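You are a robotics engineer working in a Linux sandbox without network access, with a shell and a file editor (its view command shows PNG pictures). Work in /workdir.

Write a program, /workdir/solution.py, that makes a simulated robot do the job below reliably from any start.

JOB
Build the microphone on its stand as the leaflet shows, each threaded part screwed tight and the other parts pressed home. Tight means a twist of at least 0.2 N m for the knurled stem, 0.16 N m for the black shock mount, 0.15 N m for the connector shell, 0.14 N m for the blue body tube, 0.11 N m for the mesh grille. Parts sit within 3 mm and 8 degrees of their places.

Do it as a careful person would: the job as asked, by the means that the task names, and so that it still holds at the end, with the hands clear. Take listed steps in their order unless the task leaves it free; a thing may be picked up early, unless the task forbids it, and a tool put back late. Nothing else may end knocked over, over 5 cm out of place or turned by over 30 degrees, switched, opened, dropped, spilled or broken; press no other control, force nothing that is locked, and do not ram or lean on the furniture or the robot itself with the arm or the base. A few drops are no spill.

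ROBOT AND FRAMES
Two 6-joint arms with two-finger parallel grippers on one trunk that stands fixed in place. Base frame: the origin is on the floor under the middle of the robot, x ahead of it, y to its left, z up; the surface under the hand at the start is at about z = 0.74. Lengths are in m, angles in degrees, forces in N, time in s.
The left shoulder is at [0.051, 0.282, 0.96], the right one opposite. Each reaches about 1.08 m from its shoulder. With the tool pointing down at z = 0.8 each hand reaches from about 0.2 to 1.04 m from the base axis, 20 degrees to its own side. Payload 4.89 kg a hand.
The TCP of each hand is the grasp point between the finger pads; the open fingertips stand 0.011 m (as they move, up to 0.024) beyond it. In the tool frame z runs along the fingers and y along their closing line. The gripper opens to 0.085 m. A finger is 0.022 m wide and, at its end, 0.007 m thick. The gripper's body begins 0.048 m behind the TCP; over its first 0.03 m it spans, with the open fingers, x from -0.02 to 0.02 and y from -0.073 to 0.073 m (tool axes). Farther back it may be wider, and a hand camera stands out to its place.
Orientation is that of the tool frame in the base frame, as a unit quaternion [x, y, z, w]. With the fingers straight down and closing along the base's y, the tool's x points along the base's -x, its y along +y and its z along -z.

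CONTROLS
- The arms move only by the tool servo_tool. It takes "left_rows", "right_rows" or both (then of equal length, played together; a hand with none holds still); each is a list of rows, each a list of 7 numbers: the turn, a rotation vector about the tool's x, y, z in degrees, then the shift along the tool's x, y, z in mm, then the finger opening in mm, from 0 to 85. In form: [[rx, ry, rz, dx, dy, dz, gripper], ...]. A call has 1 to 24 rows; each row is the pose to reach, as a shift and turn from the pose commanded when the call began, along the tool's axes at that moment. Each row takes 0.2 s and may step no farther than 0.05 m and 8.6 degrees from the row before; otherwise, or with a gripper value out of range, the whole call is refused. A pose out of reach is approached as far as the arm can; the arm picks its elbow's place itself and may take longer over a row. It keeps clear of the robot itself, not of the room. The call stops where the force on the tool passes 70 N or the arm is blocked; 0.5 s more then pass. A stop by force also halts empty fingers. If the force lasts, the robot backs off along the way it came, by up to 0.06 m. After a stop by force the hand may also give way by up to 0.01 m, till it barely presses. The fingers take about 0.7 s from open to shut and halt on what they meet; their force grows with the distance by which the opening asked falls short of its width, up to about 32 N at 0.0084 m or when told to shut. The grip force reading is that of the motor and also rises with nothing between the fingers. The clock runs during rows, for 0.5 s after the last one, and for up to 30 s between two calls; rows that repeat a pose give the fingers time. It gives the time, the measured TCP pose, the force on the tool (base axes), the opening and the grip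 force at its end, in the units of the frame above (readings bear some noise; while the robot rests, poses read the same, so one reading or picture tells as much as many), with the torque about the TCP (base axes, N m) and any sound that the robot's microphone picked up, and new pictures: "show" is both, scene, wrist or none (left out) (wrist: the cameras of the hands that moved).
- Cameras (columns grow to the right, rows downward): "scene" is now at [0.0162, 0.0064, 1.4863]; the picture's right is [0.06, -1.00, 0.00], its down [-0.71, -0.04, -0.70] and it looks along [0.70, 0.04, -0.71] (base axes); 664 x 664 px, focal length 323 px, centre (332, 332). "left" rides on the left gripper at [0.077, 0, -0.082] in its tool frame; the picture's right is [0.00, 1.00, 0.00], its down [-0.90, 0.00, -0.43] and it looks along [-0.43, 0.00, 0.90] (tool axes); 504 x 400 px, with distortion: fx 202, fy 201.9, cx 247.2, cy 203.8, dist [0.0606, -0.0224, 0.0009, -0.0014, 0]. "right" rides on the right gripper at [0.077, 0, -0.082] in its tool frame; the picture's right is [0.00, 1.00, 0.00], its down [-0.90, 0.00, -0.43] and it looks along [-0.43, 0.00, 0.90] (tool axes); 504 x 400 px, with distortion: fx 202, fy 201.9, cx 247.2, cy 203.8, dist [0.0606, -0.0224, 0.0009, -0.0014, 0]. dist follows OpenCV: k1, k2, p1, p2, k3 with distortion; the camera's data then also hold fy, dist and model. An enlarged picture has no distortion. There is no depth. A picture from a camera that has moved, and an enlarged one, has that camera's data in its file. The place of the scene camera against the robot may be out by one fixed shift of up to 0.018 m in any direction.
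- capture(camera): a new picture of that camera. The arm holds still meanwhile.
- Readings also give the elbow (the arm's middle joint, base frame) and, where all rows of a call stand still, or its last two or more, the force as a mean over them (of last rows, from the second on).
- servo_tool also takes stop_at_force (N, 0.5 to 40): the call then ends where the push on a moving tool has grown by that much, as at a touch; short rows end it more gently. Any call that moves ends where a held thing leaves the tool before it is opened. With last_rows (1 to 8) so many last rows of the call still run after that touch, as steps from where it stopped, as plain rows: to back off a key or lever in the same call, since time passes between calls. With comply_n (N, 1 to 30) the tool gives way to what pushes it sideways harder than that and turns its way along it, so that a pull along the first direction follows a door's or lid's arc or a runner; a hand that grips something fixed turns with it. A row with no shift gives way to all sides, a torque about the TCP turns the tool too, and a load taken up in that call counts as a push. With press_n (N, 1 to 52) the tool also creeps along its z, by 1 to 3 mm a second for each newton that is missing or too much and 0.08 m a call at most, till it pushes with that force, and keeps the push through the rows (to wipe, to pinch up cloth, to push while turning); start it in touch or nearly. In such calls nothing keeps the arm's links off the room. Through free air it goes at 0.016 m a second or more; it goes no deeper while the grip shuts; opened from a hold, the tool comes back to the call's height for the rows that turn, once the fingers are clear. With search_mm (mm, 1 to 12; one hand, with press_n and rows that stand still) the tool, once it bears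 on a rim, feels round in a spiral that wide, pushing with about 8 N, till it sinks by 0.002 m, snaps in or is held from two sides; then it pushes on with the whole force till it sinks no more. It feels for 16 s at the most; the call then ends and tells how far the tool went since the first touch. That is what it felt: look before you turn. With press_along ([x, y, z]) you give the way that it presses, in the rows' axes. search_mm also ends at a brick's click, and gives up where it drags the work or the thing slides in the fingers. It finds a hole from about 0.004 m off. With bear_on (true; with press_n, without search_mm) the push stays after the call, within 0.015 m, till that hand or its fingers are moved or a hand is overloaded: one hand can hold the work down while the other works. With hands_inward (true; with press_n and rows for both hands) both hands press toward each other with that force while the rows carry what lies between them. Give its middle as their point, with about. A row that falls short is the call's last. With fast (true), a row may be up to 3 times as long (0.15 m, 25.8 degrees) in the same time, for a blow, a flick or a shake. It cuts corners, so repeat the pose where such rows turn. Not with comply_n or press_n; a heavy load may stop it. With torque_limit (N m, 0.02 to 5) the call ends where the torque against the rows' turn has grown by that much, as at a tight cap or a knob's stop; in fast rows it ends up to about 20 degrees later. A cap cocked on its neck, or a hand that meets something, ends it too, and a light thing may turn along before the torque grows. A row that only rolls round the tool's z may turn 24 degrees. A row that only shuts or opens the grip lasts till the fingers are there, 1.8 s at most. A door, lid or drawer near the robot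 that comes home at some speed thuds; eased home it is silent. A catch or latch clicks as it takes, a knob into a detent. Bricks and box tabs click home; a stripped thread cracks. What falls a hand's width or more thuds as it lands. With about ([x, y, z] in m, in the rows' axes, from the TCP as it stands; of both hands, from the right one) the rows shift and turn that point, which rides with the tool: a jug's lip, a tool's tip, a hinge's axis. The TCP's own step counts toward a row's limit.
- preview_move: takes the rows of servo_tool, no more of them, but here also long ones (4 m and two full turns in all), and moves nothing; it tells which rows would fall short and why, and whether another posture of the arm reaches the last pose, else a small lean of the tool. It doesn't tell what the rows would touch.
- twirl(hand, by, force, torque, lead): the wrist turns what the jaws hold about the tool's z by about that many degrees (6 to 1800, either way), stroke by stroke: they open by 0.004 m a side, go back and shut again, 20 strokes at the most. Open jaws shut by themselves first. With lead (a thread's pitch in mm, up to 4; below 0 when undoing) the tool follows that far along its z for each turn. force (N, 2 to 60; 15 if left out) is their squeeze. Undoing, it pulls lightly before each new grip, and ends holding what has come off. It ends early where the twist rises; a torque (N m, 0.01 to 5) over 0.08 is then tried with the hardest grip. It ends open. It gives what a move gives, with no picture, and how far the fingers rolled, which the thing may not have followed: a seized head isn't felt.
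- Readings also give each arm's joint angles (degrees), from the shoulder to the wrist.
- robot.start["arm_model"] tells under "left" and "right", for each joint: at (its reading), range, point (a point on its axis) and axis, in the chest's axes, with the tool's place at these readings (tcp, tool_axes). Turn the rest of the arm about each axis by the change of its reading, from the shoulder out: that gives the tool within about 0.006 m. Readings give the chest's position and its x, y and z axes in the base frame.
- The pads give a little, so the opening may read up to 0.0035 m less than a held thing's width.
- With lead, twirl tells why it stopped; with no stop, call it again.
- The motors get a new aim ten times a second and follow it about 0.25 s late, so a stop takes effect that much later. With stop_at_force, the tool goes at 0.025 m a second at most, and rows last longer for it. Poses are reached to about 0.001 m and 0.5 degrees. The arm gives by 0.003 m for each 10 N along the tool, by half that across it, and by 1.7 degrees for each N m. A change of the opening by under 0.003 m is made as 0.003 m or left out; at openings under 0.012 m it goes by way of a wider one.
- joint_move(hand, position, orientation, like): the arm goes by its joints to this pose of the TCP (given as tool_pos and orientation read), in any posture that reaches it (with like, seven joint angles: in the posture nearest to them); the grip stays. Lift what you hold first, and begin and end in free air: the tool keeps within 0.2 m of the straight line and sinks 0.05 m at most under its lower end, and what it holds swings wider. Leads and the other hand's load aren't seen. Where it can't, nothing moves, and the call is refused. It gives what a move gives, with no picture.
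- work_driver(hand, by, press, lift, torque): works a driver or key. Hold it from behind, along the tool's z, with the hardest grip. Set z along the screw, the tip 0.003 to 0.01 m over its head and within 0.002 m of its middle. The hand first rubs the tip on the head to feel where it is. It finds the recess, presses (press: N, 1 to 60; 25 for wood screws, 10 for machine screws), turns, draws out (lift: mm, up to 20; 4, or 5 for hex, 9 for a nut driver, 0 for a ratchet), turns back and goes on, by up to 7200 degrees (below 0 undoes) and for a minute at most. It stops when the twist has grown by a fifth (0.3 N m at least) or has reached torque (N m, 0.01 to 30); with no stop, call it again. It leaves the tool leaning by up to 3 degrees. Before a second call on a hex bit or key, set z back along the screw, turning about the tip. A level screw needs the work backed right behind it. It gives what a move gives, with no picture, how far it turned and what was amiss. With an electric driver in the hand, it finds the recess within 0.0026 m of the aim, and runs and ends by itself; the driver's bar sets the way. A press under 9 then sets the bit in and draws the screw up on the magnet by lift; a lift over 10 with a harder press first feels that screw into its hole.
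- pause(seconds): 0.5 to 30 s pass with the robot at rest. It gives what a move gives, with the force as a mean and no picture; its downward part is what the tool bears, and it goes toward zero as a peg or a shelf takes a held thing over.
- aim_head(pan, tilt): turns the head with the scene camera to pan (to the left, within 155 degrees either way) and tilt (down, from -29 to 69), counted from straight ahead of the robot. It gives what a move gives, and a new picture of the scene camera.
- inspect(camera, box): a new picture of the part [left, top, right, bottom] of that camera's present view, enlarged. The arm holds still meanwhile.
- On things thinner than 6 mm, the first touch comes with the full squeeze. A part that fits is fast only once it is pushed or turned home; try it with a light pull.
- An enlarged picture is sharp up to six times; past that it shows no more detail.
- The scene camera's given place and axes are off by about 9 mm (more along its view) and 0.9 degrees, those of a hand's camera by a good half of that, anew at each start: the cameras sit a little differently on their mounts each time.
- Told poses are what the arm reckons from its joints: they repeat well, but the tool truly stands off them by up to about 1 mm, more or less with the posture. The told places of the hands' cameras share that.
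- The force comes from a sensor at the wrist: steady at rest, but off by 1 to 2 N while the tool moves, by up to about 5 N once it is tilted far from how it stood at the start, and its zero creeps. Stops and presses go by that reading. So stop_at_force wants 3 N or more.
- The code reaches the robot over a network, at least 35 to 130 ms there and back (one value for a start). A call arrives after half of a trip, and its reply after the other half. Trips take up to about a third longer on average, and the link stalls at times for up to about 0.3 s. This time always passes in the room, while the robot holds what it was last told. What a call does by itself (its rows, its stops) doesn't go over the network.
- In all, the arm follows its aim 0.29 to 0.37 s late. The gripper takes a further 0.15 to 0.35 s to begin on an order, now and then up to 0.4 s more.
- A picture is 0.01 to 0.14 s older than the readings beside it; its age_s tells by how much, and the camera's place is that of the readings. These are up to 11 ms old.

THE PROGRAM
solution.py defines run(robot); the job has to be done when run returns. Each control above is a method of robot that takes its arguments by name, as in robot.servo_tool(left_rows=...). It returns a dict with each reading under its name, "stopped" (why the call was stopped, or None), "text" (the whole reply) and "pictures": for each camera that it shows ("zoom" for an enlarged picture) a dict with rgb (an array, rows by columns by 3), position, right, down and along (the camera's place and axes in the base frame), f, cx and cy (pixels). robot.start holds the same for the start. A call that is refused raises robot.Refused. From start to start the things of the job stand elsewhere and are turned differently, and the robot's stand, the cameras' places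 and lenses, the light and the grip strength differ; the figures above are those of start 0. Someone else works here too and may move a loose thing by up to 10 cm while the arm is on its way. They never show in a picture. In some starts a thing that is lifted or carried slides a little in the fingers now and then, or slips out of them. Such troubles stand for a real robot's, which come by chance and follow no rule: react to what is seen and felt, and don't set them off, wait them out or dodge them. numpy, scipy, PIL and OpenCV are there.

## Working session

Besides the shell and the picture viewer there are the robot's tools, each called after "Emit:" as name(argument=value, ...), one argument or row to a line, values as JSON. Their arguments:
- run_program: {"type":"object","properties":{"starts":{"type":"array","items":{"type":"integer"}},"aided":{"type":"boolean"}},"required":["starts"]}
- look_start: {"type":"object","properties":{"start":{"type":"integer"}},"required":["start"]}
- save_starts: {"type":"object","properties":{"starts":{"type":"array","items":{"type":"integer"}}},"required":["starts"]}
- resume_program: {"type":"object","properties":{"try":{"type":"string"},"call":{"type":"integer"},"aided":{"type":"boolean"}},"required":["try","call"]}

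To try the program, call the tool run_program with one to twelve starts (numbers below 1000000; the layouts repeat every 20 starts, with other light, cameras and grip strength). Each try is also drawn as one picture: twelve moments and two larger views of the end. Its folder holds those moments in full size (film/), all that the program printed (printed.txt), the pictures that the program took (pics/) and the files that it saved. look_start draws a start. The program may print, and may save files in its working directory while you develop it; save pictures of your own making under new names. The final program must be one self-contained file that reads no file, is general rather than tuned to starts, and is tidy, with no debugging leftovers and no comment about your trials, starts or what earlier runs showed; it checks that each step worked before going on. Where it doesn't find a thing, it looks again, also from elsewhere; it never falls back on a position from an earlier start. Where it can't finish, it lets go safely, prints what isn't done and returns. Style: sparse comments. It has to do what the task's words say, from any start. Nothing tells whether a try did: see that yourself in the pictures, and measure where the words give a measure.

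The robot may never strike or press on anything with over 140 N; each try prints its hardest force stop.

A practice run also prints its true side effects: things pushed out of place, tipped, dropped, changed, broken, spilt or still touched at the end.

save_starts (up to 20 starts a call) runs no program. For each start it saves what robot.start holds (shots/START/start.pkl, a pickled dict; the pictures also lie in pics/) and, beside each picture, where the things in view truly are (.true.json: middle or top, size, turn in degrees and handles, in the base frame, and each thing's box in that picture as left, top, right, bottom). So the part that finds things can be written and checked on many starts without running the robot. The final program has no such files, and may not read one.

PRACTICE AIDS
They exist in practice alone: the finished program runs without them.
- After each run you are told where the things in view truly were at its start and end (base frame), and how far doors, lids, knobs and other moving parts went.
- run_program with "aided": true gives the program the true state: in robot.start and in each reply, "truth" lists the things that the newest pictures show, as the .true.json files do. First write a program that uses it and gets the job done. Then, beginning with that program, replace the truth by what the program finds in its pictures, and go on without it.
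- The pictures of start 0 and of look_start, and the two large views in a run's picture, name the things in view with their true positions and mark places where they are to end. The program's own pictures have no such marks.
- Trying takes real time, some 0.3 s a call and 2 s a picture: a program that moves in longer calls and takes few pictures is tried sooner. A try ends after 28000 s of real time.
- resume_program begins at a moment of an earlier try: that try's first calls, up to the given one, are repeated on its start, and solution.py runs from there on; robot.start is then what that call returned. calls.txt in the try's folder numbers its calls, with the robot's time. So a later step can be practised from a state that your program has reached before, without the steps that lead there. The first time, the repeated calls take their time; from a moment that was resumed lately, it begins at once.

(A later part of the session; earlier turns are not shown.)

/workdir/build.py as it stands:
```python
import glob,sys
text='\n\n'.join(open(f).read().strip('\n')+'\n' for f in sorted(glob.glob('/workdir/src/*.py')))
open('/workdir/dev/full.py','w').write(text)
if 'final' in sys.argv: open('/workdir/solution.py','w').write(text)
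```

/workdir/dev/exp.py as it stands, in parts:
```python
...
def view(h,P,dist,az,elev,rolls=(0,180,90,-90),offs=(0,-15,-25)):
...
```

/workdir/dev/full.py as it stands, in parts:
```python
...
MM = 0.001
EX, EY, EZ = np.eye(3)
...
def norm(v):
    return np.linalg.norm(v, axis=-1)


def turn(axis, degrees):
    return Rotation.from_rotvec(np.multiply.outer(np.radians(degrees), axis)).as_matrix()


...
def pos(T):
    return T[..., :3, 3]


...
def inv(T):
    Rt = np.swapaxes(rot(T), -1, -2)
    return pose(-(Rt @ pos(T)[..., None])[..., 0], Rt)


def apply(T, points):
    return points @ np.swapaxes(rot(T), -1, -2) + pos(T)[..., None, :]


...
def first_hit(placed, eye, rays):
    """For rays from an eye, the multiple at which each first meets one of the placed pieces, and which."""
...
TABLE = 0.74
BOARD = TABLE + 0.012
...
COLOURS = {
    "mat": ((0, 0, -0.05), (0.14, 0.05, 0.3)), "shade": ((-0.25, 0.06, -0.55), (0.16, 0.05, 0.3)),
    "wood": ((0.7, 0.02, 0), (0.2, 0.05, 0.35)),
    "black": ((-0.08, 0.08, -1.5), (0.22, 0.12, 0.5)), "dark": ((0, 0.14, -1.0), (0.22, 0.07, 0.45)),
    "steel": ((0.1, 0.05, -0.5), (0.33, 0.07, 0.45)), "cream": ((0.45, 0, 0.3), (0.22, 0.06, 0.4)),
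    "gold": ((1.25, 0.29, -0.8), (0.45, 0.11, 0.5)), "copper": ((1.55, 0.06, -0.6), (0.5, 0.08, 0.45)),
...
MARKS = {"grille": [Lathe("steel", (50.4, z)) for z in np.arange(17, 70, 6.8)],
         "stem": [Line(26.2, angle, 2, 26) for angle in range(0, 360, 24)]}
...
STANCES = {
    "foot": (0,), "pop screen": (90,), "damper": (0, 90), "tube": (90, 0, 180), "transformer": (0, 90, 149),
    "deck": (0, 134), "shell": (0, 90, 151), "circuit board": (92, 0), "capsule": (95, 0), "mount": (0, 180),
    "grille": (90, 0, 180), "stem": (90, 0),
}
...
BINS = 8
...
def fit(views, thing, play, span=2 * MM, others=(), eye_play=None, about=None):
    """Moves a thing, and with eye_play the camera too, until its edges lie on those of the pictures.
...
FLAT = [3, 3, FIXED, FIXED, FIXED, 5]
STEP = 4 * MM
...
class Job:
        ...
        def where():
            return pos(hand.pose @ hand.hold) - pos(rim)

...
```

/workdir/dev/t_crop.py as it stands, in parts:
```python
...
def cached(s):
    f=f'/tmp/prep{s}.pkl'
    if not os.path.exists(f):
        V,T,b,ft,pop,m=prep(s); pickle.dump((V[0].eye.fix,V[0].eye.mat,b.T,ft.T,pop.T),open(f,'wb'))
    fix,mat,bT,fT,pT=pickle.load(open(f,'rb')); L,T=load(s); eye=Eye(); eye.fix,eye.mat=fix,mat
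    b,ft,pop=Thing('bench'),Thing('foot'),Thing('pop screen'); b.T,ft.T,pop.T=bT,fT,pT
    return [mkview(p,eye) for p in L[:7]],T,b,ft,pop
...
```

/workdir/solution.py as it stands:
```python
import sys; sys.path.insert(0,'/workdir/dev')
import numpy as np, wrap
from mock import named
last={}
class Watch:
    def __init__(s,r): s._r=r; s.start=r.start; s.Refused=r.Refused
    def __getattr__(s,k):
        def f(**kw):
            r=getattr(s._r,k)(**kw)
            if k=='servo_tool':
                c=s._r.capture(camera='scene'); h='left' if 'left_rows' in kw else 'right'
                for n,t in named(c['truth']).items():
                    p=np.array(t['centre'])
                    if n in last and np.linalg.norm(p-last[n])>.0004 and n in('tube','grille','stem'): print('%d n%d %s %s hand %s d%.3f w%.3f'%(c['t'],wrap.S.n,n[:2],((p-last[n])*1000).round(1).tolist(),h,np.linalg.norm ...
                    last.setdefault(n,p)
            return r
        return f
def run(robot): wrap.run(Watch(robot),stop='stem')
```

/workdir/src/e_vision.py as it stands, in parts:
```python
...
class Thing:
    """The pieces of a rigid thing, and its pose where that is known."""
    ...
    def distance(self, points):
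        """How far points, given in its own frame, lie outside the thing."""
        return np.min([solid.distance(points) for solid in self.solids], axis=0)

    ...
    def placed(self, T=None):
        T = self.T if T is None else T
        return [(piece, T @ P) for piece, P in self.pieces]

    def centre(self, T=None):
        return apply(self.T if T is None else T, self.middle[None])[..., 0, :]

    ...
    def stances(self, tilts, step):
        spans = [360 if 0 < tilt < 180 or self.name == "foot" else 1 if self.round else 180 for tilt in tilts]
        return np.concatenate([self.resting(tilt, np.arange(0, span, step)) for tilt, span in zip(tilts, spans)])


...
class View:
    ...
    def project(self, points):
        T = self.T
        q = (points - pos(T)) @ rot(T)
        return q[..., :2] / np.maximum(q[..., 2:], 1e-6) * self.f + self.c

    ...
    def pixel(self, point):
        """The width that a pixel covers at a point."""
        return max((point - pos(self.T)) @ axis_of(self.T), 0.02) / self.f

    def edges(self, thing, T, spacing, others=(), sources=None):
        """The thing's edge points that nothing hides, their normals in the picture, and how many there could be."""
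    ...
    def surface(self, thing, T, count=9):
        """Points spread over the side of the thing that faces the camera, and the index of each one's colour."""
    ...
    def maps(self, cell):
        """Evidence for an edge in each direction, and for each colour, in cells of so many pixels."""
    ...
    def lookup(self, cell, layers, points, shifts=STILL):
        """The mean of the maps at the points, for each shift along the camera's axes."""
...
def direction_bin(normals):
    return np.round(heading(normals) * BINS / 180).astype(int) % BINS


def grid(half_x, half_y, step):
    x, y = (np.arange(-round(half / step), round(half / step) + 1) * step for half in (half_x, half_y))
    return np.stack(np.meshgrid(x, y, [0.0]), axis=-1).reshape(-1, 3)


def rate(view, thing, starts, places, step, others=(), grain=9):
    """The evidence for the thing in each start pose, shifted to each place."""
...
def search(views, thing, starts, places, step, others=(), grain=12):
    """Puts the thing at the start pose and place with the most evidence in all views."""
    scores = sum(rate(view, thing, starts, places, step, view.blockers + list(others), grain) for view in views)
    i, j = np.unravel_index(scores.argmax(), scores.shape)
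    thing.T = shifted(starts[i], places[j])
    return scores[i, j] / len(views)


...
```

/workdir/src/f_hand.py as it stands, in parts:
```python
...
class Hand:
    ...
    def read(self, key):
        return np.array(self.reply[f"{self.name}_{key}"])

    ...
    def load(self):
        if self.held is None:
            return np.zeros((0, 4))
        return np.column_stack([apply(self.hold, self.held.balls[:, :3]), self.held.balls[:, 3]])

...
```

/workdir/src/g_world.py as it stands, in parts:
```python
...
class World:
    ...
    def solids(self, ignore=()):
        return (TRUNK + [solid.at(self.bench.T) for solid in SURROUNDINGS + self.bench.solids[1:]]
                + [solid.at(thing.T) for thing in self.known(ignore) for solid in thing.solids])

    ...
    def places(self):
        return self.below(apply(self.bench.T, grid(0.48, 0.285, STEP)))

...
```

```bash
cd /workdir
for s in 0 5; do echo start $s; grep -h "  hold\|took\|SLID" runs/041_start$s/log.txt | sed -e 's/hold off plan.*//' -e 's/  */ /g' | cut -c1-110 | head -52; done; grep -n "force" runs/041_start0/printed.txt | head; sed -n '/ 525 /,/ 690 /p' runs/041_start0/log.txt | grep -v "  hold\|stack\|foot\|tube err" | cut -c1-150
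```

```text
start 0
 100 238 hold m[0.41] gain 0.09 d [ 0.06 -0. -0.71] r 0.6 err [ 0.1 0.23 -0.2 ] tilt 0/0
 100 238 took damper w38.7 f 26.2 
 106 246 hold m[0.5] gain 0.04 d [ 0.01 -0. 0.39] r 0.1 err [-0.13 -0.29 0.6 ] tilt 0/0
 115 259 hold m[0.78] gain 0.04 d [-0.06 0. -0.28] r -0.6 err [-0.25 0.19 -0.3 ] tilt 0/0
 219 563 hold m[0.58] gain 0.01 d [-0.17 0. 0.33] r -0.2 err [0.34 0.22 0.08] tilt 90/90
 219 563 took stem w25.6 f 31.4 
 224 573 hold m[0.61] gain 0.01 d [ 0.4 0. -0.21] r 0.4 err [ 0.11 -0.85 0.13] tilt 0/0
 253 620 hold m[0.52] gain 0.04 d [-0.01 0. -0.32] r 0.5 err [-0.22 -0.09 0. ] tilt 0/0
 253 620 took stem w25.9 f 31.6 
 259 628 hold m[0.62] gain 0.03 d [ 0.03 0. -0. ] r -0.7 err [ 0.1 -0.08 -0.1 ] tilt 0/0
 268 641 hold m[0.6] gain 0.08 d [ 0.03 0. -0.62] r -1.0 err [ 0.03 0.14 -0.5 ] tilt 0/0
 337 881 hold m[0.2] gain 0.02 d [-0. 0. -0.29] r 0.1 err [ 0.2 -0.17 0.42] tilt 1/0
 337 881 took stem w25.6 f 30.3 
 376 954 hold m[0.37] gain 0.04 d [-0.16 -0. -0.47] r -0.6 err [ 0.3 0.24 -0.7 ] tilt 0/0
 376 954 took mount w53.1 f 27.0 
 383 968 hold m[0.4] gain 0.14 d [-0.32 0. 3.62] r -1.2 err [ 0.79 -0.5 4.5 ] tilt 0/1
 383 968 SLID 1.2410263363148624 err [ 1.14 -0.51 0.88] tilt 1/1
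 404 1002 hold m[0.36] gain 0.03 d [0.1 0. 2.07] r 0.3 err [0.97 0.04 0.98] tilt 0/2
 446 1160 hold m[0.65] gain 0.02 d [-0.05 -0. -0.13] r -0.5 err [-0.41 0.17 -0.5 ] tilt 0/0
 446 1160 took shell w48.0 f 31.4 
 453 1175 hold m[0.64] gain 0.03 d [ 0.04 0. -0.44] r 0.5 err [ 0.48 -0.14 -0.3 ] tilt 0/0
 462 1188 hold m[0.42] gain 0.01 d [0.03 0. 0.22] r 0.3 err [ 0.31 0.26 -0.3 ] tilt 0/0
 511 1358 hold m[0.36] gain 0.25 d [ 0. 0. -1.58] r 0.6 err [-0.03 0.24 -0.55] tilt 0/0 yaw 0.3
 511 1358 took transformer w33.6 f 29.0 
 517 1367 hold m[0.41] gain 0.02 d [0. 0. 0.27] r -0.1 err [-0.52 0.35 0.25] tilt 0/0 yaw 0.8
 527 1379 hold m[0.41] gain 0.05 d [-0.11 -0. -0.51] r 4.2 err [-0.06 0.39 -0.35] tilt 0/0 yaw 0.8
 576 1455 hold m[0.39] gain 0.11 d [-0. 0. -0.74] r -0.0 err [ 0.1 0.6 -0.01] tilt 0/0 yaw 2.0
 576 1455 took transformer w33.3 f 29.3 
 604 1505 hold m[0.45] gain 0.22 d [-3.99 0. 3.36] r -2.6 err [-0.6 0.18 -0.11] tilt 92/94 yaw -0.8
 604 1505 took circuit board w30.1 f 30.5 
 608 1514 hold m[0.53] gain 0.01 d [ 0.6 0. -0.46] r 0.1 err [0.37 0.21 1.72] tilt 0/2 yaw 1.5
 645 1581 hold m[0.51] gain 0.07 d [-0.61 0. 0.84] r -1.7 err [-0.37 -0.02 -0.5 ] tilt 0/0 yaw 0.5
 645 1581 took circuit board w1.6 f 24.9 
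 651 1589 hold m[0.67] gain 0.04 d [-0.06 0. -0.72] r -0.2 err [ 0.12 0.52 -0.5 ] tilt 0/0 yaw -0.2
 661 1602 hold m[0.47] gain 0.03 d [-0.63 0. 0.57] r -1.7 err [-0.2 -0.18 -0.7 ] tilt 0/0 yaw -0.1
 711 1686 hold m[0.49] gain 0.01 d [-0.3 0. 1.57] r -0.8 err [ 0.64 -0.13 0.62] tilt 1/0 yaw 0.2
 711 1686 took circuit board w1.6 f 25.2 
 764 1775 hold m[0.5] gain 0.03 d [ 0.03 0. -1.03] r 0.1 err [ 0.44 -0.2 -0.34] tilt 0/1 yaw -0.2
 764 1775 took circuit board w1.6 f 25.2 
 815 1862 hold m[0.5] gain 0.04 d [-0.08 0. -0.83] r -0.2 err [ 0.24 0.03 -0.1 ] tilt 1/0 yaw -0.2
 815 1862 took circuit board w1.6 f 25.1 
 868 1953 hold m[0.59] gain 0.06 d [-0.08 0. -1.26] r -0.2 err [ 0.17 -0.28 -0.16] tilt 0/0 yaw -0.2
 868 1953 took circuit board w1.6 f 24.8 
 919 2042 hold m[0.47] gain -0.04 d [0.83 0. 0.37] r 2.2 err [ 0.29 -0.1 0.21] tilt 0/0 yaw -0.2
 919 2042 took circuit board w1.6 f 25.0 
 972 2137 hold m[0.52] gain 0.01 d [-0.39 0. 0.98] r -1.1 err [ 0.58 -0.44 -0.19] tilt 0/1 yaw -0.1
 972 2137 took circuit board w1.6 f 24.9 
1024 2226 hold m[0.48] gain 0.02 d [ 0.18 0. -1.77] r 0.5 err [ 1.51 -0.68 -2.49] tilt 1/1 yaw -0.4
1024 2226 took circuit board w1.6 f 25.1 
1075 2311 hold m[0.6] gain 0.03 d [ 0.03 0. -0.97] r 0.1 err [ 0.35 -0.26 0.04] tilt 0/0 yaw 0.3
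1075 2311 took circuit board w1.6 f 25.3 
start 5
 86 191 hold m[0.41] gain 0.33 d [ 0.12 -0. -2.14] r 0.9 err [-0.43 -0.48 -1. ] tilt 0/0
 86 191 took damper w38.1 f 33.1 
 92 199 hold m[0.44] gain 0.15 d [-0.03 -0. 0.89] r -0.3 err [-0.1 -1.12 -1. ] tilt 0/0
 101 213 hold m[0.46] gain 0.05 d [-0.03 0. 0.54] r -0.3 err [ 0.1 -0.62 -0.9 ] tilt 0/0
 128 266 hold m[0.36] gain 0.35 d [-0.93 -0. -0.17] r -1.5 err [-0.31 0. 0.11] tilt 90/90
 128 266 took stem w25.7 f 36.2 
 133 278 hold m[0.47] gain 0.00 d [ 0.21 -0. -0.07] r 1.1 err [-0.07 0.19 -0.19] tilt 0/0
 162 327 hold m[0.55] gain 0.31 d [-0.02 -0. -2.02] r 0.8 err [-0.34 -0.93 -1. ] tilt 0/0
 162 327 took stem w25.9 f 36.4 
 168 335 hold m[0.6] gain 0.06 d [ 0.07 -0. 0.01] r -1.1 err [-0.51 -0.72 -1.3 ] tilt 0/0
 177 349 hold m[0.56] gain 0.13 d [ 0.1 -0. 0.09] r -1.5 err [-0.41 -0.02 -1.5 ] tilt 0/0
 177 349 SLID 1.5183639089549659 err [-0.4 0.02 -1.59] tilt 1/0
 218 504 hold m[0.32] gain 0.05 d [-0.4 -0. -0.29] r -1.5 err [ 0.33 -0.29 -0.8 ] tilt 0/0
 218 504 took mount w53.2 f 30.8 
 224 514 hold m[0.46] gain 0.02 d [ 0.24 0. -0.33] r 0.9 err [-0.06 -0.11 -0.5 ] tilt 0/0
 233 528 hold m[0.41] gain 0.04 d [ 0.47 -0. -0.7 ] r 1.7 err [ 0.44 -0.75 -0.9 ] tilt 0/0
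 275 678 hold m[0.63] gain 0.02 d [ 0.07 0. -0.3 ] r 0.9 err [-0.13 0.14 -0.4 ] tilt 0/0
 275 678 took shell w48.1 f 36.0 
 282 692 hold m[0.68] gain 0.05 d [-0.08 -0. -0.61] r -1.0 err [ 0.09 0.12 -1. ] tilt 0/0
 291 705 hold m[0.46] gain 0.02 d [-0.02 0. -0.46] r -0.3 err [-0.59 -0.28 -0.4 ] tilt 0/0
 343 892 hold m[0.48] gain 0.04 d [-0. -0. -0.33] r -0.5 err [-1.45 -0.63 -0.65] tilt 0/0 yaw 0.4
 343 892 took transformer w34.0 f 36.9 
 349 901 hold m[0.48] gain 0.01 d [-0. -0. 0.24] r -0.1 err [-0.54 -1.51 -0.45] tilt 0/0 yaw 0.4
 359 914 hold m[0.51] gain 0.01 d [-0. -0. 0.12] r -0.2 err [-1.32 -1.02 -0.55] tilt 0/0 yaw 0.5
 526 1339 hold m[0.51] gain 0.08 d [0. 0. 0.58] r 0.4 err [-0.33 -0.39 0.92] tilt 0/0 yaw 0.1
 526 1339 took transformer w33.5 f 33.9 
 556 1398 hold m[0.47] gain 0.01 d [-0.04 -0. 0.18] r 0.3 err [ 0.18 -0.11 -0.01] tilt 92/92 yaw 0.2
 556 1398 took circuit board w30.0 f 34.7 
 561 1408 hold m[0.47] gain 0.01 d [ 0.89 0. -1.11] r 1.7 err [-0.12 0.13 -0.31] tilt 92/92 yaw 0.3
 584 1455 hold m[0.49] gain 0.02 d [-0.26 0. -0.1 ] r -0.1 err [-0.29 -0.61 -0.01] tilt 92/92 yaw -0.3
 584 1455 took circuit board w30.0 f 35.1 
 589 1466 hold m[0.61] gain 0.02 d [-0.21 -0. 0.66] r 0.1 err [-0.84 -0.71 0.79] tilt 0/1 yaw -1.0
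 627 1541 hold m[0.57] gain 0.10 d [ 0.09 -0. -1.84] r 0.2 err [-0.46 -0.48 -0.5 ] tilt 0/0 yaw 0.0
 627 1541 took circuit board w1.6 f 30.4 
 633 1549 hold m[0.69] gain 0.06 d [ 0.05 -0. 2.82] r 0.2 err [-0.3 -0.09 3.2 ] tilt 0/0 yaw -0.5
 643 1563 hold m[0.38] gain 0.11 d [ 2.15 -0. -1.8 ] r 6.6 err [ 0.3 -0.19 3.2 ] tilt 0/1 yaw -0.5
 643 1563 SLID 6.607540228306171 err [0.35 2.17 5. ] tilt 7/1 yaw -0.4
 647 1571 hold m[0.66] gain 0.10 d [-1.49 -0. 2.8 ] r -5.0 err [0.73 2.31 5.34] tilt 1/7 yaw -0.1
 647 1571 SLID 5.020790453602584 err [0.36 0.36 2.76] tilt 5/7 yaw -0.1
 769 1872 hold m[0.72] gain 0.13 d [-0.25 0. -1.01] r -0.7 err [ 0.16 -0.38 -0.6 ] tilt 0/0 yaw 0.4
 769 1872 took circuit board w1.6 f 29.9 
 775 1881 hold m[0.7] gain 0.00 d [-0.12 0. 0.22] r -0.3 err [-0.44 -0.72 -0.1 ] tilt 0/0 yaw -0.5
 785 1897 hold m[0.66] gain 0.00 d [ 0.28 -0. -1.1 ] r 0.8 err [-0.59 -0.77 -0.8 ] tilt 0/0 yaw -0.5
 835 1982 hold m[0.54] gain 0.00 d [ 0.39 -0. -1.25] r 1.1 err [-0.19 -0.75 0.31] tilt 0/0 yaw -0.5
 835 1982 took circuit board w1.6 f 30.6 
 887 2072 hold m[0.65] gain 0.09 d [-0.01 -0. -1.78] r -0.0 err [-0.16 -0.85 -1.09] tilt 0/0 yaw 0.4
 887 2072 took circuit board w1.6 f 29.6 
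 937 2157 hold m[0.45] gain -0.01 d [ 1.7 -0. -3.89] r 4.8 err [ 0.12 -0.9 0.4 ] tilt 1/0 yaw 0.5
 937 2157 took circuit board w1.6 f 30.0 
 989 2246 hold m[0.64] gain 0.06 d [ 0.05 -0. -1.24] r 0.1 err [-0.15 -0.49 0.15] tilt 1/1 yaw 0.4
 989 2246 took circuit board w1.6 f 30.2 
1040 2334 hold m[0.66] gain 0.00 d [-0.08 -0. 0.01] r -0.2 err [-0.33 -1.41 0.22] tilt 2/0 yaw 0.4
 525  1378  . servo {'press_n': 20.0} ['heard: snap']  z134.0 F [-3.2, -0.9, 17.9] tz -0.01 j6 5.9 w33.6
 529  1384  . servo {'press_n': 26}   z131.5 F [-2.1, 0.1, 24.8] tz -0.02 j6 5.9 w33.3
 539  1400 upright transformer m[0.54 0.61] err [0.04 0.31 0.88] tilt 0/0 yaw 1.5 over seat [0.04 1.63]
 547  1404 surveyed; missing []
 568  1444 upright transformer m[0.52 0.62] err [-0.03  0.45  0.79] tilt 0/0 yaw 2.1 over seat [0.22 1.54]
 576  1455 took transformer w33.3 f 29.3 hold off plan [ 0.01 -0.    0.47]
 578  1459  . servo {'press_n': 26}   z131.6 F [-5.2, 0.7, 25.7] tz -0.01 j6 141.8 w33.3
 588  1476 upright transformer m[0.6  0.54] err [0.07 0.31 0.7 ] tilt 0/0 yaw 1.6 over seat [0.05 1.45]
 588  1476 ===== circuit board cpu 226
 595  1488 sight left circuit board m[0.65 0.61] [1.42 1.44] err [ 0.4   0.02 -0.01] tilt 92/92 yaw 0.3
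 595  1488 shift circuit board left cost 3.0 lean 32->60 tilt 0 w30 to [0.52 0.12]
 604  1505 took circuit board w30.1 f 30.5 hold off plan [ 0.07  0.   -0.86]
 636  1566 sight left circuit board m[0.65 0.63] [1.28 1.35] err [ 0.55 -0.24  0.5 ] tilt 0/0 yaw 1.4
 645  1581 took circuit board w1.6 f 24.9 hold off plan [ 0.58 -0.    0.11]
 649  1588   hover m[0.62] [ 0.16 -0.18  0.  ]
 658  1599   hop [-0.39 -0.19 -0.2 ] S [-0.8  0.2  0.3]
 659  1601  . servo {'press_n': 20.0} ['heard: snap']  z184.0 F [-3.7, 0.8, 20.1] tz 0.02 j6 20.7 w1.6
 663  1606  . servo {'press_n': 26}   z183.8 F [-3.9, 0.3, 26.3] tz 0.01 j6 20.6 w1.6
 673  1623 upright circuit board m[0.54 0.47] err [0.78 0.28 0.88] tilt 2/0 yaw 0.1 over seat [0.35 2.39]
 682  1631 surveyed; missing []
 703  1675 upright circuit board m[0.46 0.57] err [ 0.65 -0.01  0.62] tilt 1/0 yaw 0.2 over seat [0.39 2.12]
 711  1686 took circuit board w1.6 f 25.2 hold off plan [ 0.25 -0.    0.2 ]
 714  1692  . servo {'press_n': 26}   z185.0 F [-4.3, 2.1, 25.2] tz 0.01 j6 20.8 w1.6
 715  1695  . servo {'press_n': 34}   z183.3 F [-4.1, 2.1, 33.0] tz 0.01 j6 20.8 w1.6
 725  1712 upright circuit board m[0.55 0.47] err [0.84 0.05 0.63] tilt 2/1 yaw 0.5 over seat [0.3  2.13]
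 734  1719 surveyed; missing []
 755  1760 upright circuit board m[0.5  0.56] err [ 0.44  0.07 -0.34] tilt 0/1 yaw 0.2 over seat [0.35 1.16]
 764  1775 took circuit board w1.6 f 25.2 hold off plan [ 0.24  0.   -0.15]
 766  1779  . servo {'press_n': 26}   z183.7 F [-4.0, 1.6, 25.1] tz 0.01 j6 20.8 w1.6
 776  1797 upright circuit board m[0.56 0.47] err [1.04 0.14 0.74] tilt 2/0 yaw 0.3 over seat [0.23 2.26]
 785  1804 surveyed; missing []
 807  1851 upright circuit board m[0.62 0.51] err [ 0.31 -0.09 -0.01] tilt 0/0 yaw -0.3 over seat [0.37 1.49]
 815  1862 took circuit board w1.6 f 25.1 hold off plan [ 0.17 -0.    0.41]
 818  1868  . servo {'press_n': 26}   z184.6 F [-3.7, 0.2, 24.6] tz 0.01 j6 20.7 w1.6
 819  1871  . servo {'press_n': 34}   z182.6 F [-2.7, -0.2, 32.9] tz 0.01 j6 20.7 w1.6
 829  1888 upright circuit board m[0.57 0.46] err [0.99 0.25 1.44] tilt 2/0 yaw 0.2 over seat [0.16 2.96]
 838  1895 surveyed; missing []
 860  1942 upright circuit board m[0.62 0.51] err [ 0.19 -0.04 -0.16] tilt 0/0 yaw -0.3 over seat [0.4  1.34]
 868  1953 took circuit board w1.6 f 24.8 hold off plan [-0.51 -0.   -0.04]
 870  1958  . servo {'press_n': 26}   z184.0 F [-4.8, 1.9, 27.4] tz 0.01 j6 20.7 w1.6
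 880  1975 upright circuit board m[0.56 0.47] err [ 0.65 -0.19  0.1 ] tilt 1/0 yaw 0.3 over seat [0.5  1.61]
 889  1983 surveyed; missing []
 911  2032 upright circuit board m[0.54 0.5 ] err [0.29 0.11 0.31] tilt 0/0 yaw -0.3 over seat [0.41 1.81]
 919  2042 took circuit board w1.6 f 25.0 hold off plan [0.37 0.   0.99]
 922  2048  . servo {'press_n': 26}   z185.5 F [-3.8, -0.9, 24.6] tz 0.02 j6 20.8 w1.6
 923  2051  . servo {'press_n': 34}   z184.2 F [-3.7, 0.7, 33.1] tz 0.02 j6 20.9 w1.6
 933  2068 upright circuit board m[0.58 0.47] err [ 0.85 -0.02  0.59] tilt 2/1 yaw 0.5 over seat [0.51 2.1 ]
 942  2076 surveyed; missing []
 964  2126 upright circuit board m[0.55 0.52] err [ 0.62 -0.05 -0.19] tilt 0/1 yaw -0.2 over seat [0.47 1.31]
 972  2137 took circuit board w1.6 f 24.9 hold off plan [ 0.01  0.   -0.31]
 974  2141  . servo {'press_n': 26}   z183.8 F [-4.6, 2.8, 25.3] tz 0.0 j6 20.9 w1.6
 975  2144  . servo {'press_n': 34}   z182.2 F [-2.4, 0.4, 31.7] tz 0.01 j6 20.9 w1.6
 985  2161 upright circuit board m[0.54 0.46] err [1.23 0.16 1.51] tilt 2/0 yaw 0.2 over seat [0.44 3.02]
 994  2169 surveyed; missing []
1016  2216 upright circuit board m[0.48 0.54] err [ 1.52 -0.65 -2.49] tilt 0/0 yaw 0.6 over seat [ 1.62 -0.99]
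1024  2226 took circuit board w1.6 f 25.1 hold off plan [-0.44 -0.   -0.1 ]
1026  2230  . servo {'press_n': 26}   z181.7 F [-4.3, 2.5, 24.6] tz 0.01 j6 21.8 w1.6
1036  2247 upright circuit board m[0.54 0.46] err [ 0.8  -0.18  0.77] tilt 2/0 yaw -0.4 over seat [0.45 2.28]
1045  2255 surveyed; missing []
1066  2296 upright circuit board m[0.49 0.52] err [ 0.46 -0.21  0.04] tilt 0/0 yaw -0.5 over seat [0.47 1.54]
1075  2311 took circuit board w1.6 f 25.3 hold off plan [-0.22 -0.    0.06]
1078  2317  . servo {'press_n': 26}   z184.4 F [-5.1, 2.2, 27.3] tz 0.01 j6 21.3 w1.6
1079  2320  . servo {'press_n': 34}   z182.4 F [-4.9, 2.4, 33.8] tz 0.0 j6 21.3 w1.6
1089  2338 upright circuit board m[0.55 0.47] err [0.89 0.03 1.15] tilt 2/1 yaw 0.7 over seat [0.46 2.66]
1089  2338 !! in insist the circuit board would not go in
1091  2345 end cpu 265
```

```bash
cd /workdir; cat dev/t_crop.py dev/t_close.py dev/collect.py; ls -la data | head -40; cat runs/041_start5/pics/010_zoom.json | head -30
```

```text
from t_parts import *
import os
def cached(s):
    f=f'/tmp/prep{s}.pkl'
    if not os.path.exists(f):
        V,T,b,ft,pop,m=prep(s); pickle.dump((V[0].eye.fix,V[0].eye.mat,b.T,ft.T,pop.T),open(f,'wb'))
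    fix,mat,bT,fT,pT=pickle.load(open(f,'rb')); L,T=load(s); eye=Eye(); eye.fix,eye.mat=fix,mat
    b,ft,pop=Thing('bench'),Thing('foot'),Thing('pop screen'); b.T,ft.T,pop.T=bT,fT,pT
    return [mkview(p,eye) for p in L[:7]],T,b,ft,pop
if __name__=='__main__':
  ims={}
  for s in SETS[:12]:
    V,T,b,f,pop=cached(s)
    for n in sys.argv[1].split(','):
        t=T[n]
        if not t: ims[n,s]=np.zeros((160,160,3),np.uint8); continue
        c=np.array(t['centre']); v=min(V[1:],key=lambda v:np.abs(v.project(c)/v.size-.5).max())
        w=int(max(t['size'])*1.7/v.pixel(c)); im=cv2.getRectSubPix(v.raw,(w,w),tuple(v.project(c))); im=cv2.resize(im,(160,160),interpolation=cv2.INTER_CUBIC)
        cv2.putText(im,str(s),(2,12),0,.45,(255,255,0)); ims[n,s]=im
  sheet([ims[k] for k in sorted(ims)],6)
from vt import *
E=pickle.load(open('/workdir/data/eyes2.pkl','rb')); ims=[]
for s in (100,102,107):
    L,T=load(s); eyes={c:Eye() for c in ('left','right')}
    for c in eyes:
        eyes[c].fix=E[s,c]
    for n in PIECES:
        V=[mkview(p,eyes[p['cam']]) for p in L if p['tag']==OLD.get(n,n)]
        if not V or n=='foot': continue
        th=Thing(n); c=np.array([*T[n]['centre'][:2],BOARD]); t0=time.time()
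        starts=th.stances(STANCES[n][:1],10); pl=c+[.004,-.005,0]+grid(.016,.016,.002)
        S=sum(rate(v,th,starts,pl,.002,v.blockers,12) for v in V)/len(V); out=[]
        i=S.max(1).argmax()
        for i in [i]+([(i+18)%36] if len(starts)==36 else []):
            th.T=shifted(starts[i],pl[S[i].argmax()]); c0=S[i].max()
            for span in (.003,.0015): m=fit(V,th,[3,3,.3,1,1,5],span)
            e=np.mean([v.evidence(th,th.T,3,others=v.blockers,grain=16)[0] for v in V])
            out.append('c%.2f e%.2f m%.2f d%.1f'%(c0,e,m.mean(),norm((th.centre()-c)[:2])/MM))
            if len(out)==1 and n in sys.argv[1:]: ims+=[cv2.resize(draw(v,[th]),(315,250),interpolation=cv2.INTER_AREA) for v in V]
        print(s,'%-13s'%n,' | '.join(out),'%.1fs'%(time.time()-t0))
if ims: sheet(ims,4)
import sys,os; sys.path.insert(0,'/workdir/dev')
from exp import *
def run(robot):
    W,L,R=setup(robot); out=[]
    for c in ('left','right'): W.t.update(truth(robot.capture(camera=c)))
    def keep(r,tag,cam,h=None):
        p=dict(r['pictures']['zoom' if 'zoom' in r['pictures'] else cam]); p['png']=cv2.imencode('.png',p.pop('rgb'))[1]
        out.append(dict(p,tag=tag,cam=cam,tool=h and h.pose,width=h and h.width,truth=truth(r))); W.t.update(truth(r))
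    for h in (L,R): h.line(shifted(h.aim,EZ*max(0,1.1-pos(h.aim)[2])))
    park(L); park(R); r=robot.capture(camera='scene'); keep(r,'full','scene'); p=r['pictures']['scene']
    C=pose(p['position'],np.array([p['right'],p['down'],p['along']]).T); b=W.t['board']
    B=pose([*b['centre'][:2],.752],turn(EZ,b['yaw']))
    for x in (-.3,0,.3):
        for y in (-.17,.1):
            q=apply(inv(C)@B,np.array([[x+i*.19,y+j*.17,z] for i in (-1,1) for j in (-1,1) for z in (0,.05)])); uv=q[:,:2]/q[:,2:]*p['f']+[p['cx'],p['cy']]
            c=(uv.min(0)+uv.max(0))/2; w=max(55,np.ptp(uv,axis=0).max()/2)
            keep(robot.inspect(camera='scene',box=np.clip([*(c-w),*(c+w)],0,664).astype(int).tolist()),'tile','scene')
    def over(h,k,height,rolls,rad,off=(0,0)):
        t=W.t[k]; c=np.array(t['centre']); top=t['foot_top_z'][1]
        for y0 in (0,45,-45,90,-90,135,-135,180):
            T=pose([c[0]+off[0],c[1]+off[1],top+height],turn(EZ,y0+np.array(rolls,float))@DOWN)
            q=h.chain.inverse(T)[0]
            if h.clearance(T).min()>.01 and np.abs(np.diff(q[:,5])).max(initial=0)<185:
                for X in T:
                    try: h.travel(X)
                    except Trouble as e: print(e); return
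                    h.rest(); keep(zoom(h,c,rad),k,h.name,h)
                return
        print('no view of',k)
    for h,ks in ((L,'damper stem mount shell transformer'),(R,'pcb tube deck capsule grille')):
        over(h,'foot',.09,(-135,-45,45,135),.1); over(h,'foot',.2,(90,-90),.1,(.04,.05*h.side))
        for k in ks.split():
            if k in W.t: over(h,k,.05,(0,90),max(W.t[k]['size'])/2+.02)
        park(h)
    pickle.dump((out,W.t),open(f"/workdir/data/{os.getcwd().split('start')[-1]}.pkl",'wb'))
total 69348
drwxr-xr-x  2 agent agent     4096 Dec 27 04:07 .
drwxr-xr-x 10 agent agent     4096 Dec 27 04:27 ..
-rw-r--r--  1 agent agent 10423024 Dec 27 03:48 100.pkl
-rw-r--r--  1 agent agent 10275688 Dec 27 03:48 102.pkl
-rw-r--r--  1 agent agent  9070092 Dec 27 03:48 107.pkl
-rw-r--r--  1 agent agent  3275100 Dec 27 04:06 201.pkl
-rw-r--r--  1 agent agent  4625221 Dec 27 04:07 203.pkl
-rw-r--r--  1 agent agent  4457613 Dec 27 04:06 204.pkl
-rw-r--r--  1 agent agent  3553405 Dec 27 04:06 205.pkl
-rw-r--r--  1 agent agent  4643174 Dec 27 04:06 206.pkl
-rw-r--r--  1 agent agent  4868327 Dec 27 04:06 208.pkl
-rw-r--r--  1 agent agent  4092008 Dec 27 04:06 209.pkl
-rw-r--r--  1 agent agent  4322863 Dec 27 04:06 211.pkl
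-rw-r--r--  1 agent agent  4028039 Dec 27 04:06 214.pkl
-rw-r--r--  1 agent agent  3319199 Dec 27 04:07 217.pkl
-rw-r--r--  1 agent agent     1129 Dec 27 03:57 eyes.pkl
-rw-r--r--  1 agent agent     1129 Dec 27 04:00 eyes2.pkl
-rw-r--r--  1 agent agent     4079 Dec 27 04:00 poses.pkl
-rw-r--r--  1 agent agent     1634 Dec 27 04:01 poses2.pkl
-rw-r--r--  1 agent agent      608 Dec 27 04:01 scene_eyes.pkl
{"position": [-0.0179, 0.0017, 1.4521], "right": [0.0254, -0.9997, 0.0], "down": [-0.928, -0.0236, -0.3718], "along": [0.3717, 0.0095, -0.9283], "f": 1012.8, "cx": -106.7, "cy": 454.5, "age_s": 0.047}
```

```bash
cd /workdir/dev; cat t_parts.py | head -24; cat > t_feat.py <<'EOF'
from t_crop import *
NAMES=list(STANCES)[2:]
def ring(view,th,T,margins=(.003,.006,.009)):
    uv=view.project(apply(T,th.hull)); ways=turn(EZ,np.arange(0,360,10.))[:,:2,0]
    outline=uv[(uv@ways.T).argmax(axis=0)]
    outline=np.vstack([outline+s*(np.roll(outline,-1,0)-outline) for s in (0,.33,.67)]); ways=np.tile(ways,(3,1))
    return np.vstack([outline+ways*m/view.pixel(th.centre(T)) for m in margins])
def feats(view,th,others,m):
    T=th.T; cell=max(2,round(MM/view.pixel(th.centre()))); maps=view.maps(cell)
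    sources=th.placed(T)+[(mark,T) for mark in MARKS.get(th.name,[])]
    P,n,count=view.edges(th,T,th.reach/16,others,sources); vis=min(1,len(n)/(.5*count+1))
    el=view.lookup(cell,direction_bin(n),P)[0]
    cross=view.lookup(cell,(direction_bin(n)+4)%8,P)[0]
    S,col=view.surface(th,T,16); seen=first_hit(others,pos(view.T),S-pos(view.T))[0]>1
    ec=view.lookup(cell,BINS+col[seen],S[seen])[0]
    at=lambda uv:maps[:,np.clip(uv[:,1]/cell+.5,0,maps.shape[1]-1).astype(int),np.clip(uv[:,0]/cell+.5,0,maps.shape[2]-1).astype(int)]
    R=at(ring(view,th,T)); I=at(view.project(S[seen])) if seen.any() else R
    share=np.bincount(col,minlength=len(COLOURS))/len(col)
    return dict(el=el,cross=cross,ec=ec,m=m,vis=vis,re=R[:BINS].max(0).mean(),rm=R[:BINS].mean(),rb=R[BINS:BINS+3].max(0).mean(),rs=share@R[BINS:].mean(1),ib=I[BINS:BINS+3].max(0).mean())
def cands(views,th,tilts,places,others,count):
    starts=th.stances(tilts,12); lift=th.centre(starts).mean(0)
    own=np.abs([v.project(places+lift)/v.size-.5 for v in views]).max(-1).argmin(0); S=np.full(len(places),-1.)
    for k,v in enumerate(views):
        ok=np.flatnonzero(own==k); ok=ok[np.isinf(first_hit(v.blockers+others,pos(v.T),places[ok]+lift-pos(v.T))[0])]
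        S[ok]=rate(v,th,starts,places[ok],STEP).max(0)
    for rank in range(count):
        j=S.argmax(); c=S[j]; S[norm(places-places[j])<.012]=-1; v=views[own[j]]
        search([v],th,th.stances(tilts,6),places[j]+grid(.006,.006,.002),.002,others)
        for span in (.003,.0015): m=fit([v],th,FLAT,span,others)[0]
        yield dict(feats(v,th,v.blockers+others,m),c=c,rank=rank,p=th.centre(),T=th.T,view=own[j])
if __name__=='__main__':
  rows=[]
  for s in map(int,sys.argv[2:]):
    V,T,b,f,pop=cached(s); places=apply(b.T,grid(.48,.285,.004)); loc=np.abs(apply(inv(b.T),places)); places[:,2]=np.where((loc[:,0]<.404)&(loc[:,1]<.269),BOARD,TABLE)
    others=f.placed()+pop.placed()+b.placed()[1:]
    for n in NAMES:
        th=Thing(n); pl=places
        for so in [so.at(x.T) for x in (f,pop) for so in x.solids]+[so.at(b.T) for so in b.solids[1:]]: pl=pl[so.distance(pl+EZ*.01)>.35*np.ptp(th.hull,axis=0).min()]
        for kind,tilts in enumerate((STANCES[n][:1],STANCES[n][1:])):
            for r in cands(V[1:],th,tilts,pl,others,8 if kind==0 else 3):
                d={k:norm((r['p']-t['centre'])[:2]) for k,t in T.items() if t and k in NAMES}; near=min(d,key=d.get)
                rows.append(dict(r,s=s,n=n,kind=kind,d=d.get(n,9),on=near if d[near]<.04 else None))
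  pickle.dump(rows,open(sys.argv[1],'wb'))
EOF
cd ..; python build.py; cd dev; export OMP_NUM_THREADS=1; time (python t_feat.py /tmp/f1.pkl 100 102 107 201 203 204 205 & python t_feat.py /tmp/f2.pkl 206 208 209 211 214 217; wait)
```

```text
from vt import *
PARTS=[n for n in PIECES if n not in ('bench','foot','pop screen')]
def prep(s):
    L,T=load(s); eye=Eye(); V=[mkview(p,eye) for p in L[:7]]
    b=Thing('bench'); b.T=pose([*T['bench']['centre'][:2],BOARD],turn(EZ,T['bench']['yaw']))
    f=Thing('foot'); f.T=pose([*T['foot']['centre'][:2],BOARD],turn(EZ,T['foot']['yaw']))
    pop=Thing('pop screen'); pop.T=b.T@pose([*HOLDER*MM,.002])
    both=Thing('bench'); both.T=b.T; both.add('foot',inv(b.T)@f.T)
    for span in (.05,.03,.015): m=fit(V[:1],both,[1e-3]*6,span,eye_play=[12,12,12,1,1,1])
    for span in (.006,.003): m=fit(V,both,[1e-3]*6,span,eye_play=[5,5,5,.5,.5,.5])
    P=apply(b.T,grid(.38,.24,.01)); P=P[V[0].sees(P,b.placed()[1:2])]; uv=V[0].project(P).astype(int)
    eye.mat=np.median(V[0].rgb[uv[:,1],uv[:,0]],axis=0)
    for v in V: v.mat=eye.mat
    return V,T,b,f,pop,m
if __name__=='__main__':
  for s in map(int,sys.argv[1:]):
    V,T,b,f,pop,m=prep(s); tiles=V[1:]; t0=time.time(); print(s,m,V[0].mat)
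    places=apply(b.T,grid(.43,.295,.004)); known=f.placed()+pop.placed()+b.placed()[1:]
    C=np.array([v.project(places)/v.size-.5 for v in tiles]); own=np.abs(C).max(-1).argmin(0)
    for n in PARTS:
        th=Thing(n); starts=th.stances(STANCES[n][:1],15); S=np.zeros((len(starts),len(places)),np.float32)
        for k,v in enumerate(tiles):
            ok=(own==k)&v.sees(places+th.centre(starts).mean(0),known); S[:,ok]=rate(v,th,starts,places[ok],.004)
        best=S.max(0); out=[]
real	4m1.035s
user	7m18.266s
sys	0m2.183s
```

```bash
cd /workdir/dev; cat > t_lr.py <<'EOF'
import pickle,numpy as np,sys
from scipy.optimize import minimize
np.set_printoptions(precision=2,suppress=True,linewidth=200)
R=pickle.load(open('/tmp/f1.pkl','rb'))+pickle.load(open('/tmp/f2.pkl','rb'))
R=[r for r in R if (r['d']<.006 and r['kind']==0) or r['d']>.03]
y=np.array([r['d']<.006 for r in R]); names=sorted({r['n'] for r in R})
def report(sc,tag):
    print(tag)
    for n in names:
        k=np.array([r['n']==n for r in R]); free=np.array([r['on'] is None for r in R])
        tr={}
        for r,v in zip(R,sc):
            if r['n']==n and r['d']<.006: tr[r['s']]=max(tr.get(r['s'],-9),v)
        print('  %-14s n%2d true low'%(n,len(tr)),np.sort(list(tr.values()))[:4],'med %.2f'%np.median(list(tr.values())),'false free',np.sort(sc[k&~y&free])[::-1][:3],'on other',np.sort(sc[k&~y&~free])[::-1][:3])
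F=lambda k:np.array([r[k] for r in R],float)
e=(F('el')+.7*F('ec'))*F('vis'); old=e+np.minimum(F('m'),1.5*e)
if __name__=='__main__':
  report(old,'old')
  for keys in (['el','cross','ec','m','vis','re','rm','rb','rs','ib'],['el','ec','m','re','rs'],['el','ec','m','rb','re'],['el','cross','ec','m','rs','re']):
    X=np.column_stack([F(k) for k in keys]+[np.ones(len(R))])
    w=minimize(lambda w:np.sum(np.where(y,4,1)*np.logaddexp(0,-(X@w)*(2*y-1)))+.01*w[:-1]@w[:-1],np.zeros(X.shape[1])); print(keys,w.x,'loss %.1f'%w.fun)
    if len(keys)==10: report(X@w.x,'full')
EOF
python t_lr.py
```

```text
old
  capsule        n12 true low [1.34 1.37 1.38 1.46] med 1.54 false free [0.47 0.44 0.43] on other [1.03 1.   0.98]
  circuit board  n12 true low [1.03 1.12 1.18 1.42] med 1.55 false free [0.76 0.68 0.63] on other [1.11 1.02 1.01]
  damper         n13 true low [1.71 1.75 1.76 1.76] med 1.87 false free [0.15] on other [0.79 0.76 0.68]
  deck           n12 true low [1.52 1.52 1.55 1.55] med 1.63 false free [1.18 1.16 1.15] on other [1.31 1.09 1.01]
  grille         n12 true low [1.01 1.05 1.17 1.18] med 1.35 false free [0.67 0.64 0.56] on other [0.78 0.74 0.61]
  mount          n13 true low [1.25 1.26 1.28 1.3 ] med 1.35 false free [] on other [0.58 0.55 0.54]
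  shell          n13 true low [1.33 1.43 1.46 1.47] med 1.57 false free [0.95 0.76 0.66] on other [1.44 1.2  1.18]
  stem           n 9 true low [1.1  1.14 1.16 1.19] med 1.20 false free [0.92 0.85 0.82] on other [1.15 1.12 1.11]
  transformer    n13 true low [1.47 1.51 1.54 1.57] med 1.62 false free [ 0.24 -0.1 ] on other [0.89 0.89 0.82]
  tube           n12 true low [1.4  1.41 1.41 1.46] med 1.50 false free [0.4  0.37 0.36] on other [0.58 0.53 0.49]
['el', 'cross', 'ec', 'm', 'vis', 're', 'rm', 'rb', 'rs', 'ib'] [ 10.94   0.83  17.4   11.52   1.22   2.66 -29.16   3.53  -9.4   -0.54 -17.89] loss 111.4
full
  capsule        n12 true low [ 7.44  9.39  9.63 11.43] med 13.02 false free [ -9.09 -11.69 -12.04] on other [3.05 2.24 1.98]
  circuit board  n12 true low [1.66 4.24 7.19 9.26] med 11.12 false free [-1.62 -6.2  -6.4 ] on other [ 1.43  0.21 -1.08]
  damper         n13 true low [16.33 17.21 17.25 17.44] med 20.14 false free [-17.82] on other [-0.8  -1.28 -1.34]
  deck           n12 true low [ 7.16 10.11 11.22 12.18] med 13.38 false free [-0.18 -0.45 -0.85] on other [-2.43 -5.08 -5.26]
  grille         n12 true low [0.35 1.39 2.72 3.11] med 5.86 false free [-3.18 -3.65 -4.92] on other [-3.8  -6.75 -6.83]
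  mount          n13 true low [5.23 7.03 7.21 7.33] med 8.35 false free [] on other [-2.55 -3.39 -3.57]
  shell          n13 true low [ 9.44 10.71 11.22 11.43] med 12.55 false free [-1.54 -2.92 -6.09] on other [2.79 1.69 1.67]
  stem           n 9 true low [0.58 2.26 2.92 3.34] med 3.96 false free [-1.58 -2.81 -4.2 ] on other [-0.7  -1.52 -1.73]
  transformer    n13 true low [13.62 14.07 15.   15.68] med 16.16 false free [-11.34 -12.4 ] on other [-0.35 -2.35 -2.61]
  tube           n12 true low [ 9.16  9.35  9.69 11.54] med 12.60 false free [-2.36 -2.38 -3.97] on other [-2.81 -2.88 -3.  ]
['el', 'ec', 'm', 're', 'rs'] [  9.36  17.5   13.84 -14.2  -11.18 -11.15] loss 134.5
['el', 'ec', 'm', 'rb', 're'] [  4.85  12.48  13.74   3.45 -13.    -7.45] loss 179.7
['el', 'cross', 'ec', 'm', 'rs', 're'] [  9.81  -2.42  17.48  13.32 -10.74 -13.54 -11.27] loss 133.6
```

```bash
cd /workdir; cat > dev/ed.py <<'EOF'
def sub(f,a,b,cnt=1):
    f='/workdir/'+f; s=open(f).read(); assert a in s,(f,a); open(f,'w').write(s.replace(a,b,cnt))
def cut(f,a,b,new):
    f='/workdir/'+f; s=open(f).read(); i=s.index(a); j=s.index(b,i) if b else len(s); open(f,'w').write(s[:i]+new+s[j:])
EOF
cd dev; python - <<'EOF'
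from t_lr import *
for keys,X in (('el ec m rm rs',[F('el')*F('vis'),F('ec')*F('vis'),F('m'),F('rm'),F('rs')]),('+rb',[F('el')*F('vis'),F('ec')*F('vis'),F('m'),F('rm'),F('rs'),F('rb')])):
    X=np.column_stack(X+[np.ones(len(R))])
    w=minimize(lambda w:np.sum(np.where(y,4,1)*np.logaddexp(0,-(X@w)*(2*y-1)))+.01*w[:-1]@w[:-1],np.zeros(X.shape[1])); print(keys,w.x,'loss %.1f'%w.fun)
sc=(F('el')+1.5*F('ec'))*F('vis')+F('m')-2.5*(F('rm')+.25)-.8*(F('rs')+.5)
report(sc,'simple')
for n in ('stem','grille','mount'):
  for k in 'el ec m rm rs'.split(): print(n,k,F(k)[y&np.array([r['n']==n for r in R])][:12])
EOF
```

```text
el ec m rm rs [ 11.14  17.19  11.03 -29.31 -10.12 -15.23] loss 115.8
+rb [ 10.63  17.88  12.06 -25.68 -10.03   3.02 -16.05] loss 111.9
simple
  capsule        n12 true low [1.02 1.13 1.15 1.27] med 1.42 false free [-0.41 -0.71 -0.72] on other [0.52 0.5  0.48]
  circuit board  n12 true low [0.51 0.73 0.98 1.1 ] med 1.30 false free [ 0.31 -0.16 -0.22] on other [0.54 0.38 0.28]
  damper         n13 true low [1.76 1.82 1.83 1.87] med 2.05 false free [-1.3] on other [0.23 0.17 0.16]
  deck           n12 true low [0.96 1.21 1.32 1.35] med 1.44 false free [0.36 0.34 0.28] on other [ 0.08 -0.15 -0.18]
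  grille         n12 true low [0.39 0.43 0.57 0.59] med 0.84 false free [ 0.09  0.04 -0.1 ] on other [-0.08 -0.26 -0.28]
  mount          n13 true low [0.76 0.88 0.88 0.89] med 0.98 false free [] on other [ 0.04 -0.02 -0.05]
  shell          n13 true low [1.1  1.26 1.28 1.31] med 1.38 false free [ 0.24  0.06 -0.22] on other [0.61 0.48 0.46]
  stem           n 9 true low [0.39 0.5  0.53 0.54] med 0.65 false free [0.24 0.02 0.01] on other [0.37 0.27 0.22]
  transformer    n13 true low [1.46 1.51 1.58 1.66] med 1.69 false free [-0.67 -0.72] on other [0.27 0.1  0.08]
  tube           n12 true low [1.15 1.19 1.25 1.31] med 1.39 false free [ 0.11  0.1  -0.  ] on other [0.08 0.06 0.04]
stem el [0.64 0.55 0.55 0.65 0.55 0.51 0.55 0.49 0.62]
stem ec [0.07 0.19 0.01 0.1  0.03 0.09 0.07 0.17 0.1 ]
stem m [0.74 0.64 0.54 0.68 0.62 0.63 0.55 0.53 0.68]
stem rm [-0.17 -0.15 -0.09 -0.11 -0.16 -0.12 -0.09 -0.1  -0.13]
stem rs [-0.06 -0.01 -0.11 -0.02 -0.07  0.02 -0.11 -0.06 -0.05]
grille el [0.5  0.52 0.38 0.52 0.44 0.4  0.61 0.61 0.61 0.61 0.54 0.55]
grille ec [ 0.    0.14  0.04 -0.05 -0.05  0.1   0.2   0.2   0.2   0.2   0.12  0.1 ]
grille m [0.78 0.84 0.64 0.7  0.66 0.76 0.79 0.79 0.79 0.79 0.71 0.75]
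grille rm [-0.15 -0.11 -0.17 -0.05 -0.06 -0.07 -0.14 -0.14 -0.14 -0.14 -0.17 -0.1 ]
grille rs [-0.08 -0.16  0.03 -0.2  -0.19 -0.17 -0.13 -0.13 -0.13 -0.13 -0.06 -0.14]
mount el [0.56 0.56 0.55 0.55 0.57 0.57 0.57 0.56 0.57 0.51 0.51 0.52]
mount ec [0.36 0.36 0.36 0.36 0.31 0.31 0.31 0.31 0.31 0.28 0.28 0.28]
mount m [0.6  0.6  0.61 0.6  0.64 0.64 0.64 0.64 0.64 0.55 0.55 0.55]
mount rm [-0.1  -0.1  -0.1  -0.1  -0.13 -0.13 -0.13 -0.13 -0.13 -0.11 -0.11 -0.11]
mount rs [-0.2  -0.2  -0.2  -0.2  -0.2  -0.2  -0.2  -0.2  -0.2  -0.18 -0.18 -0.18]
```

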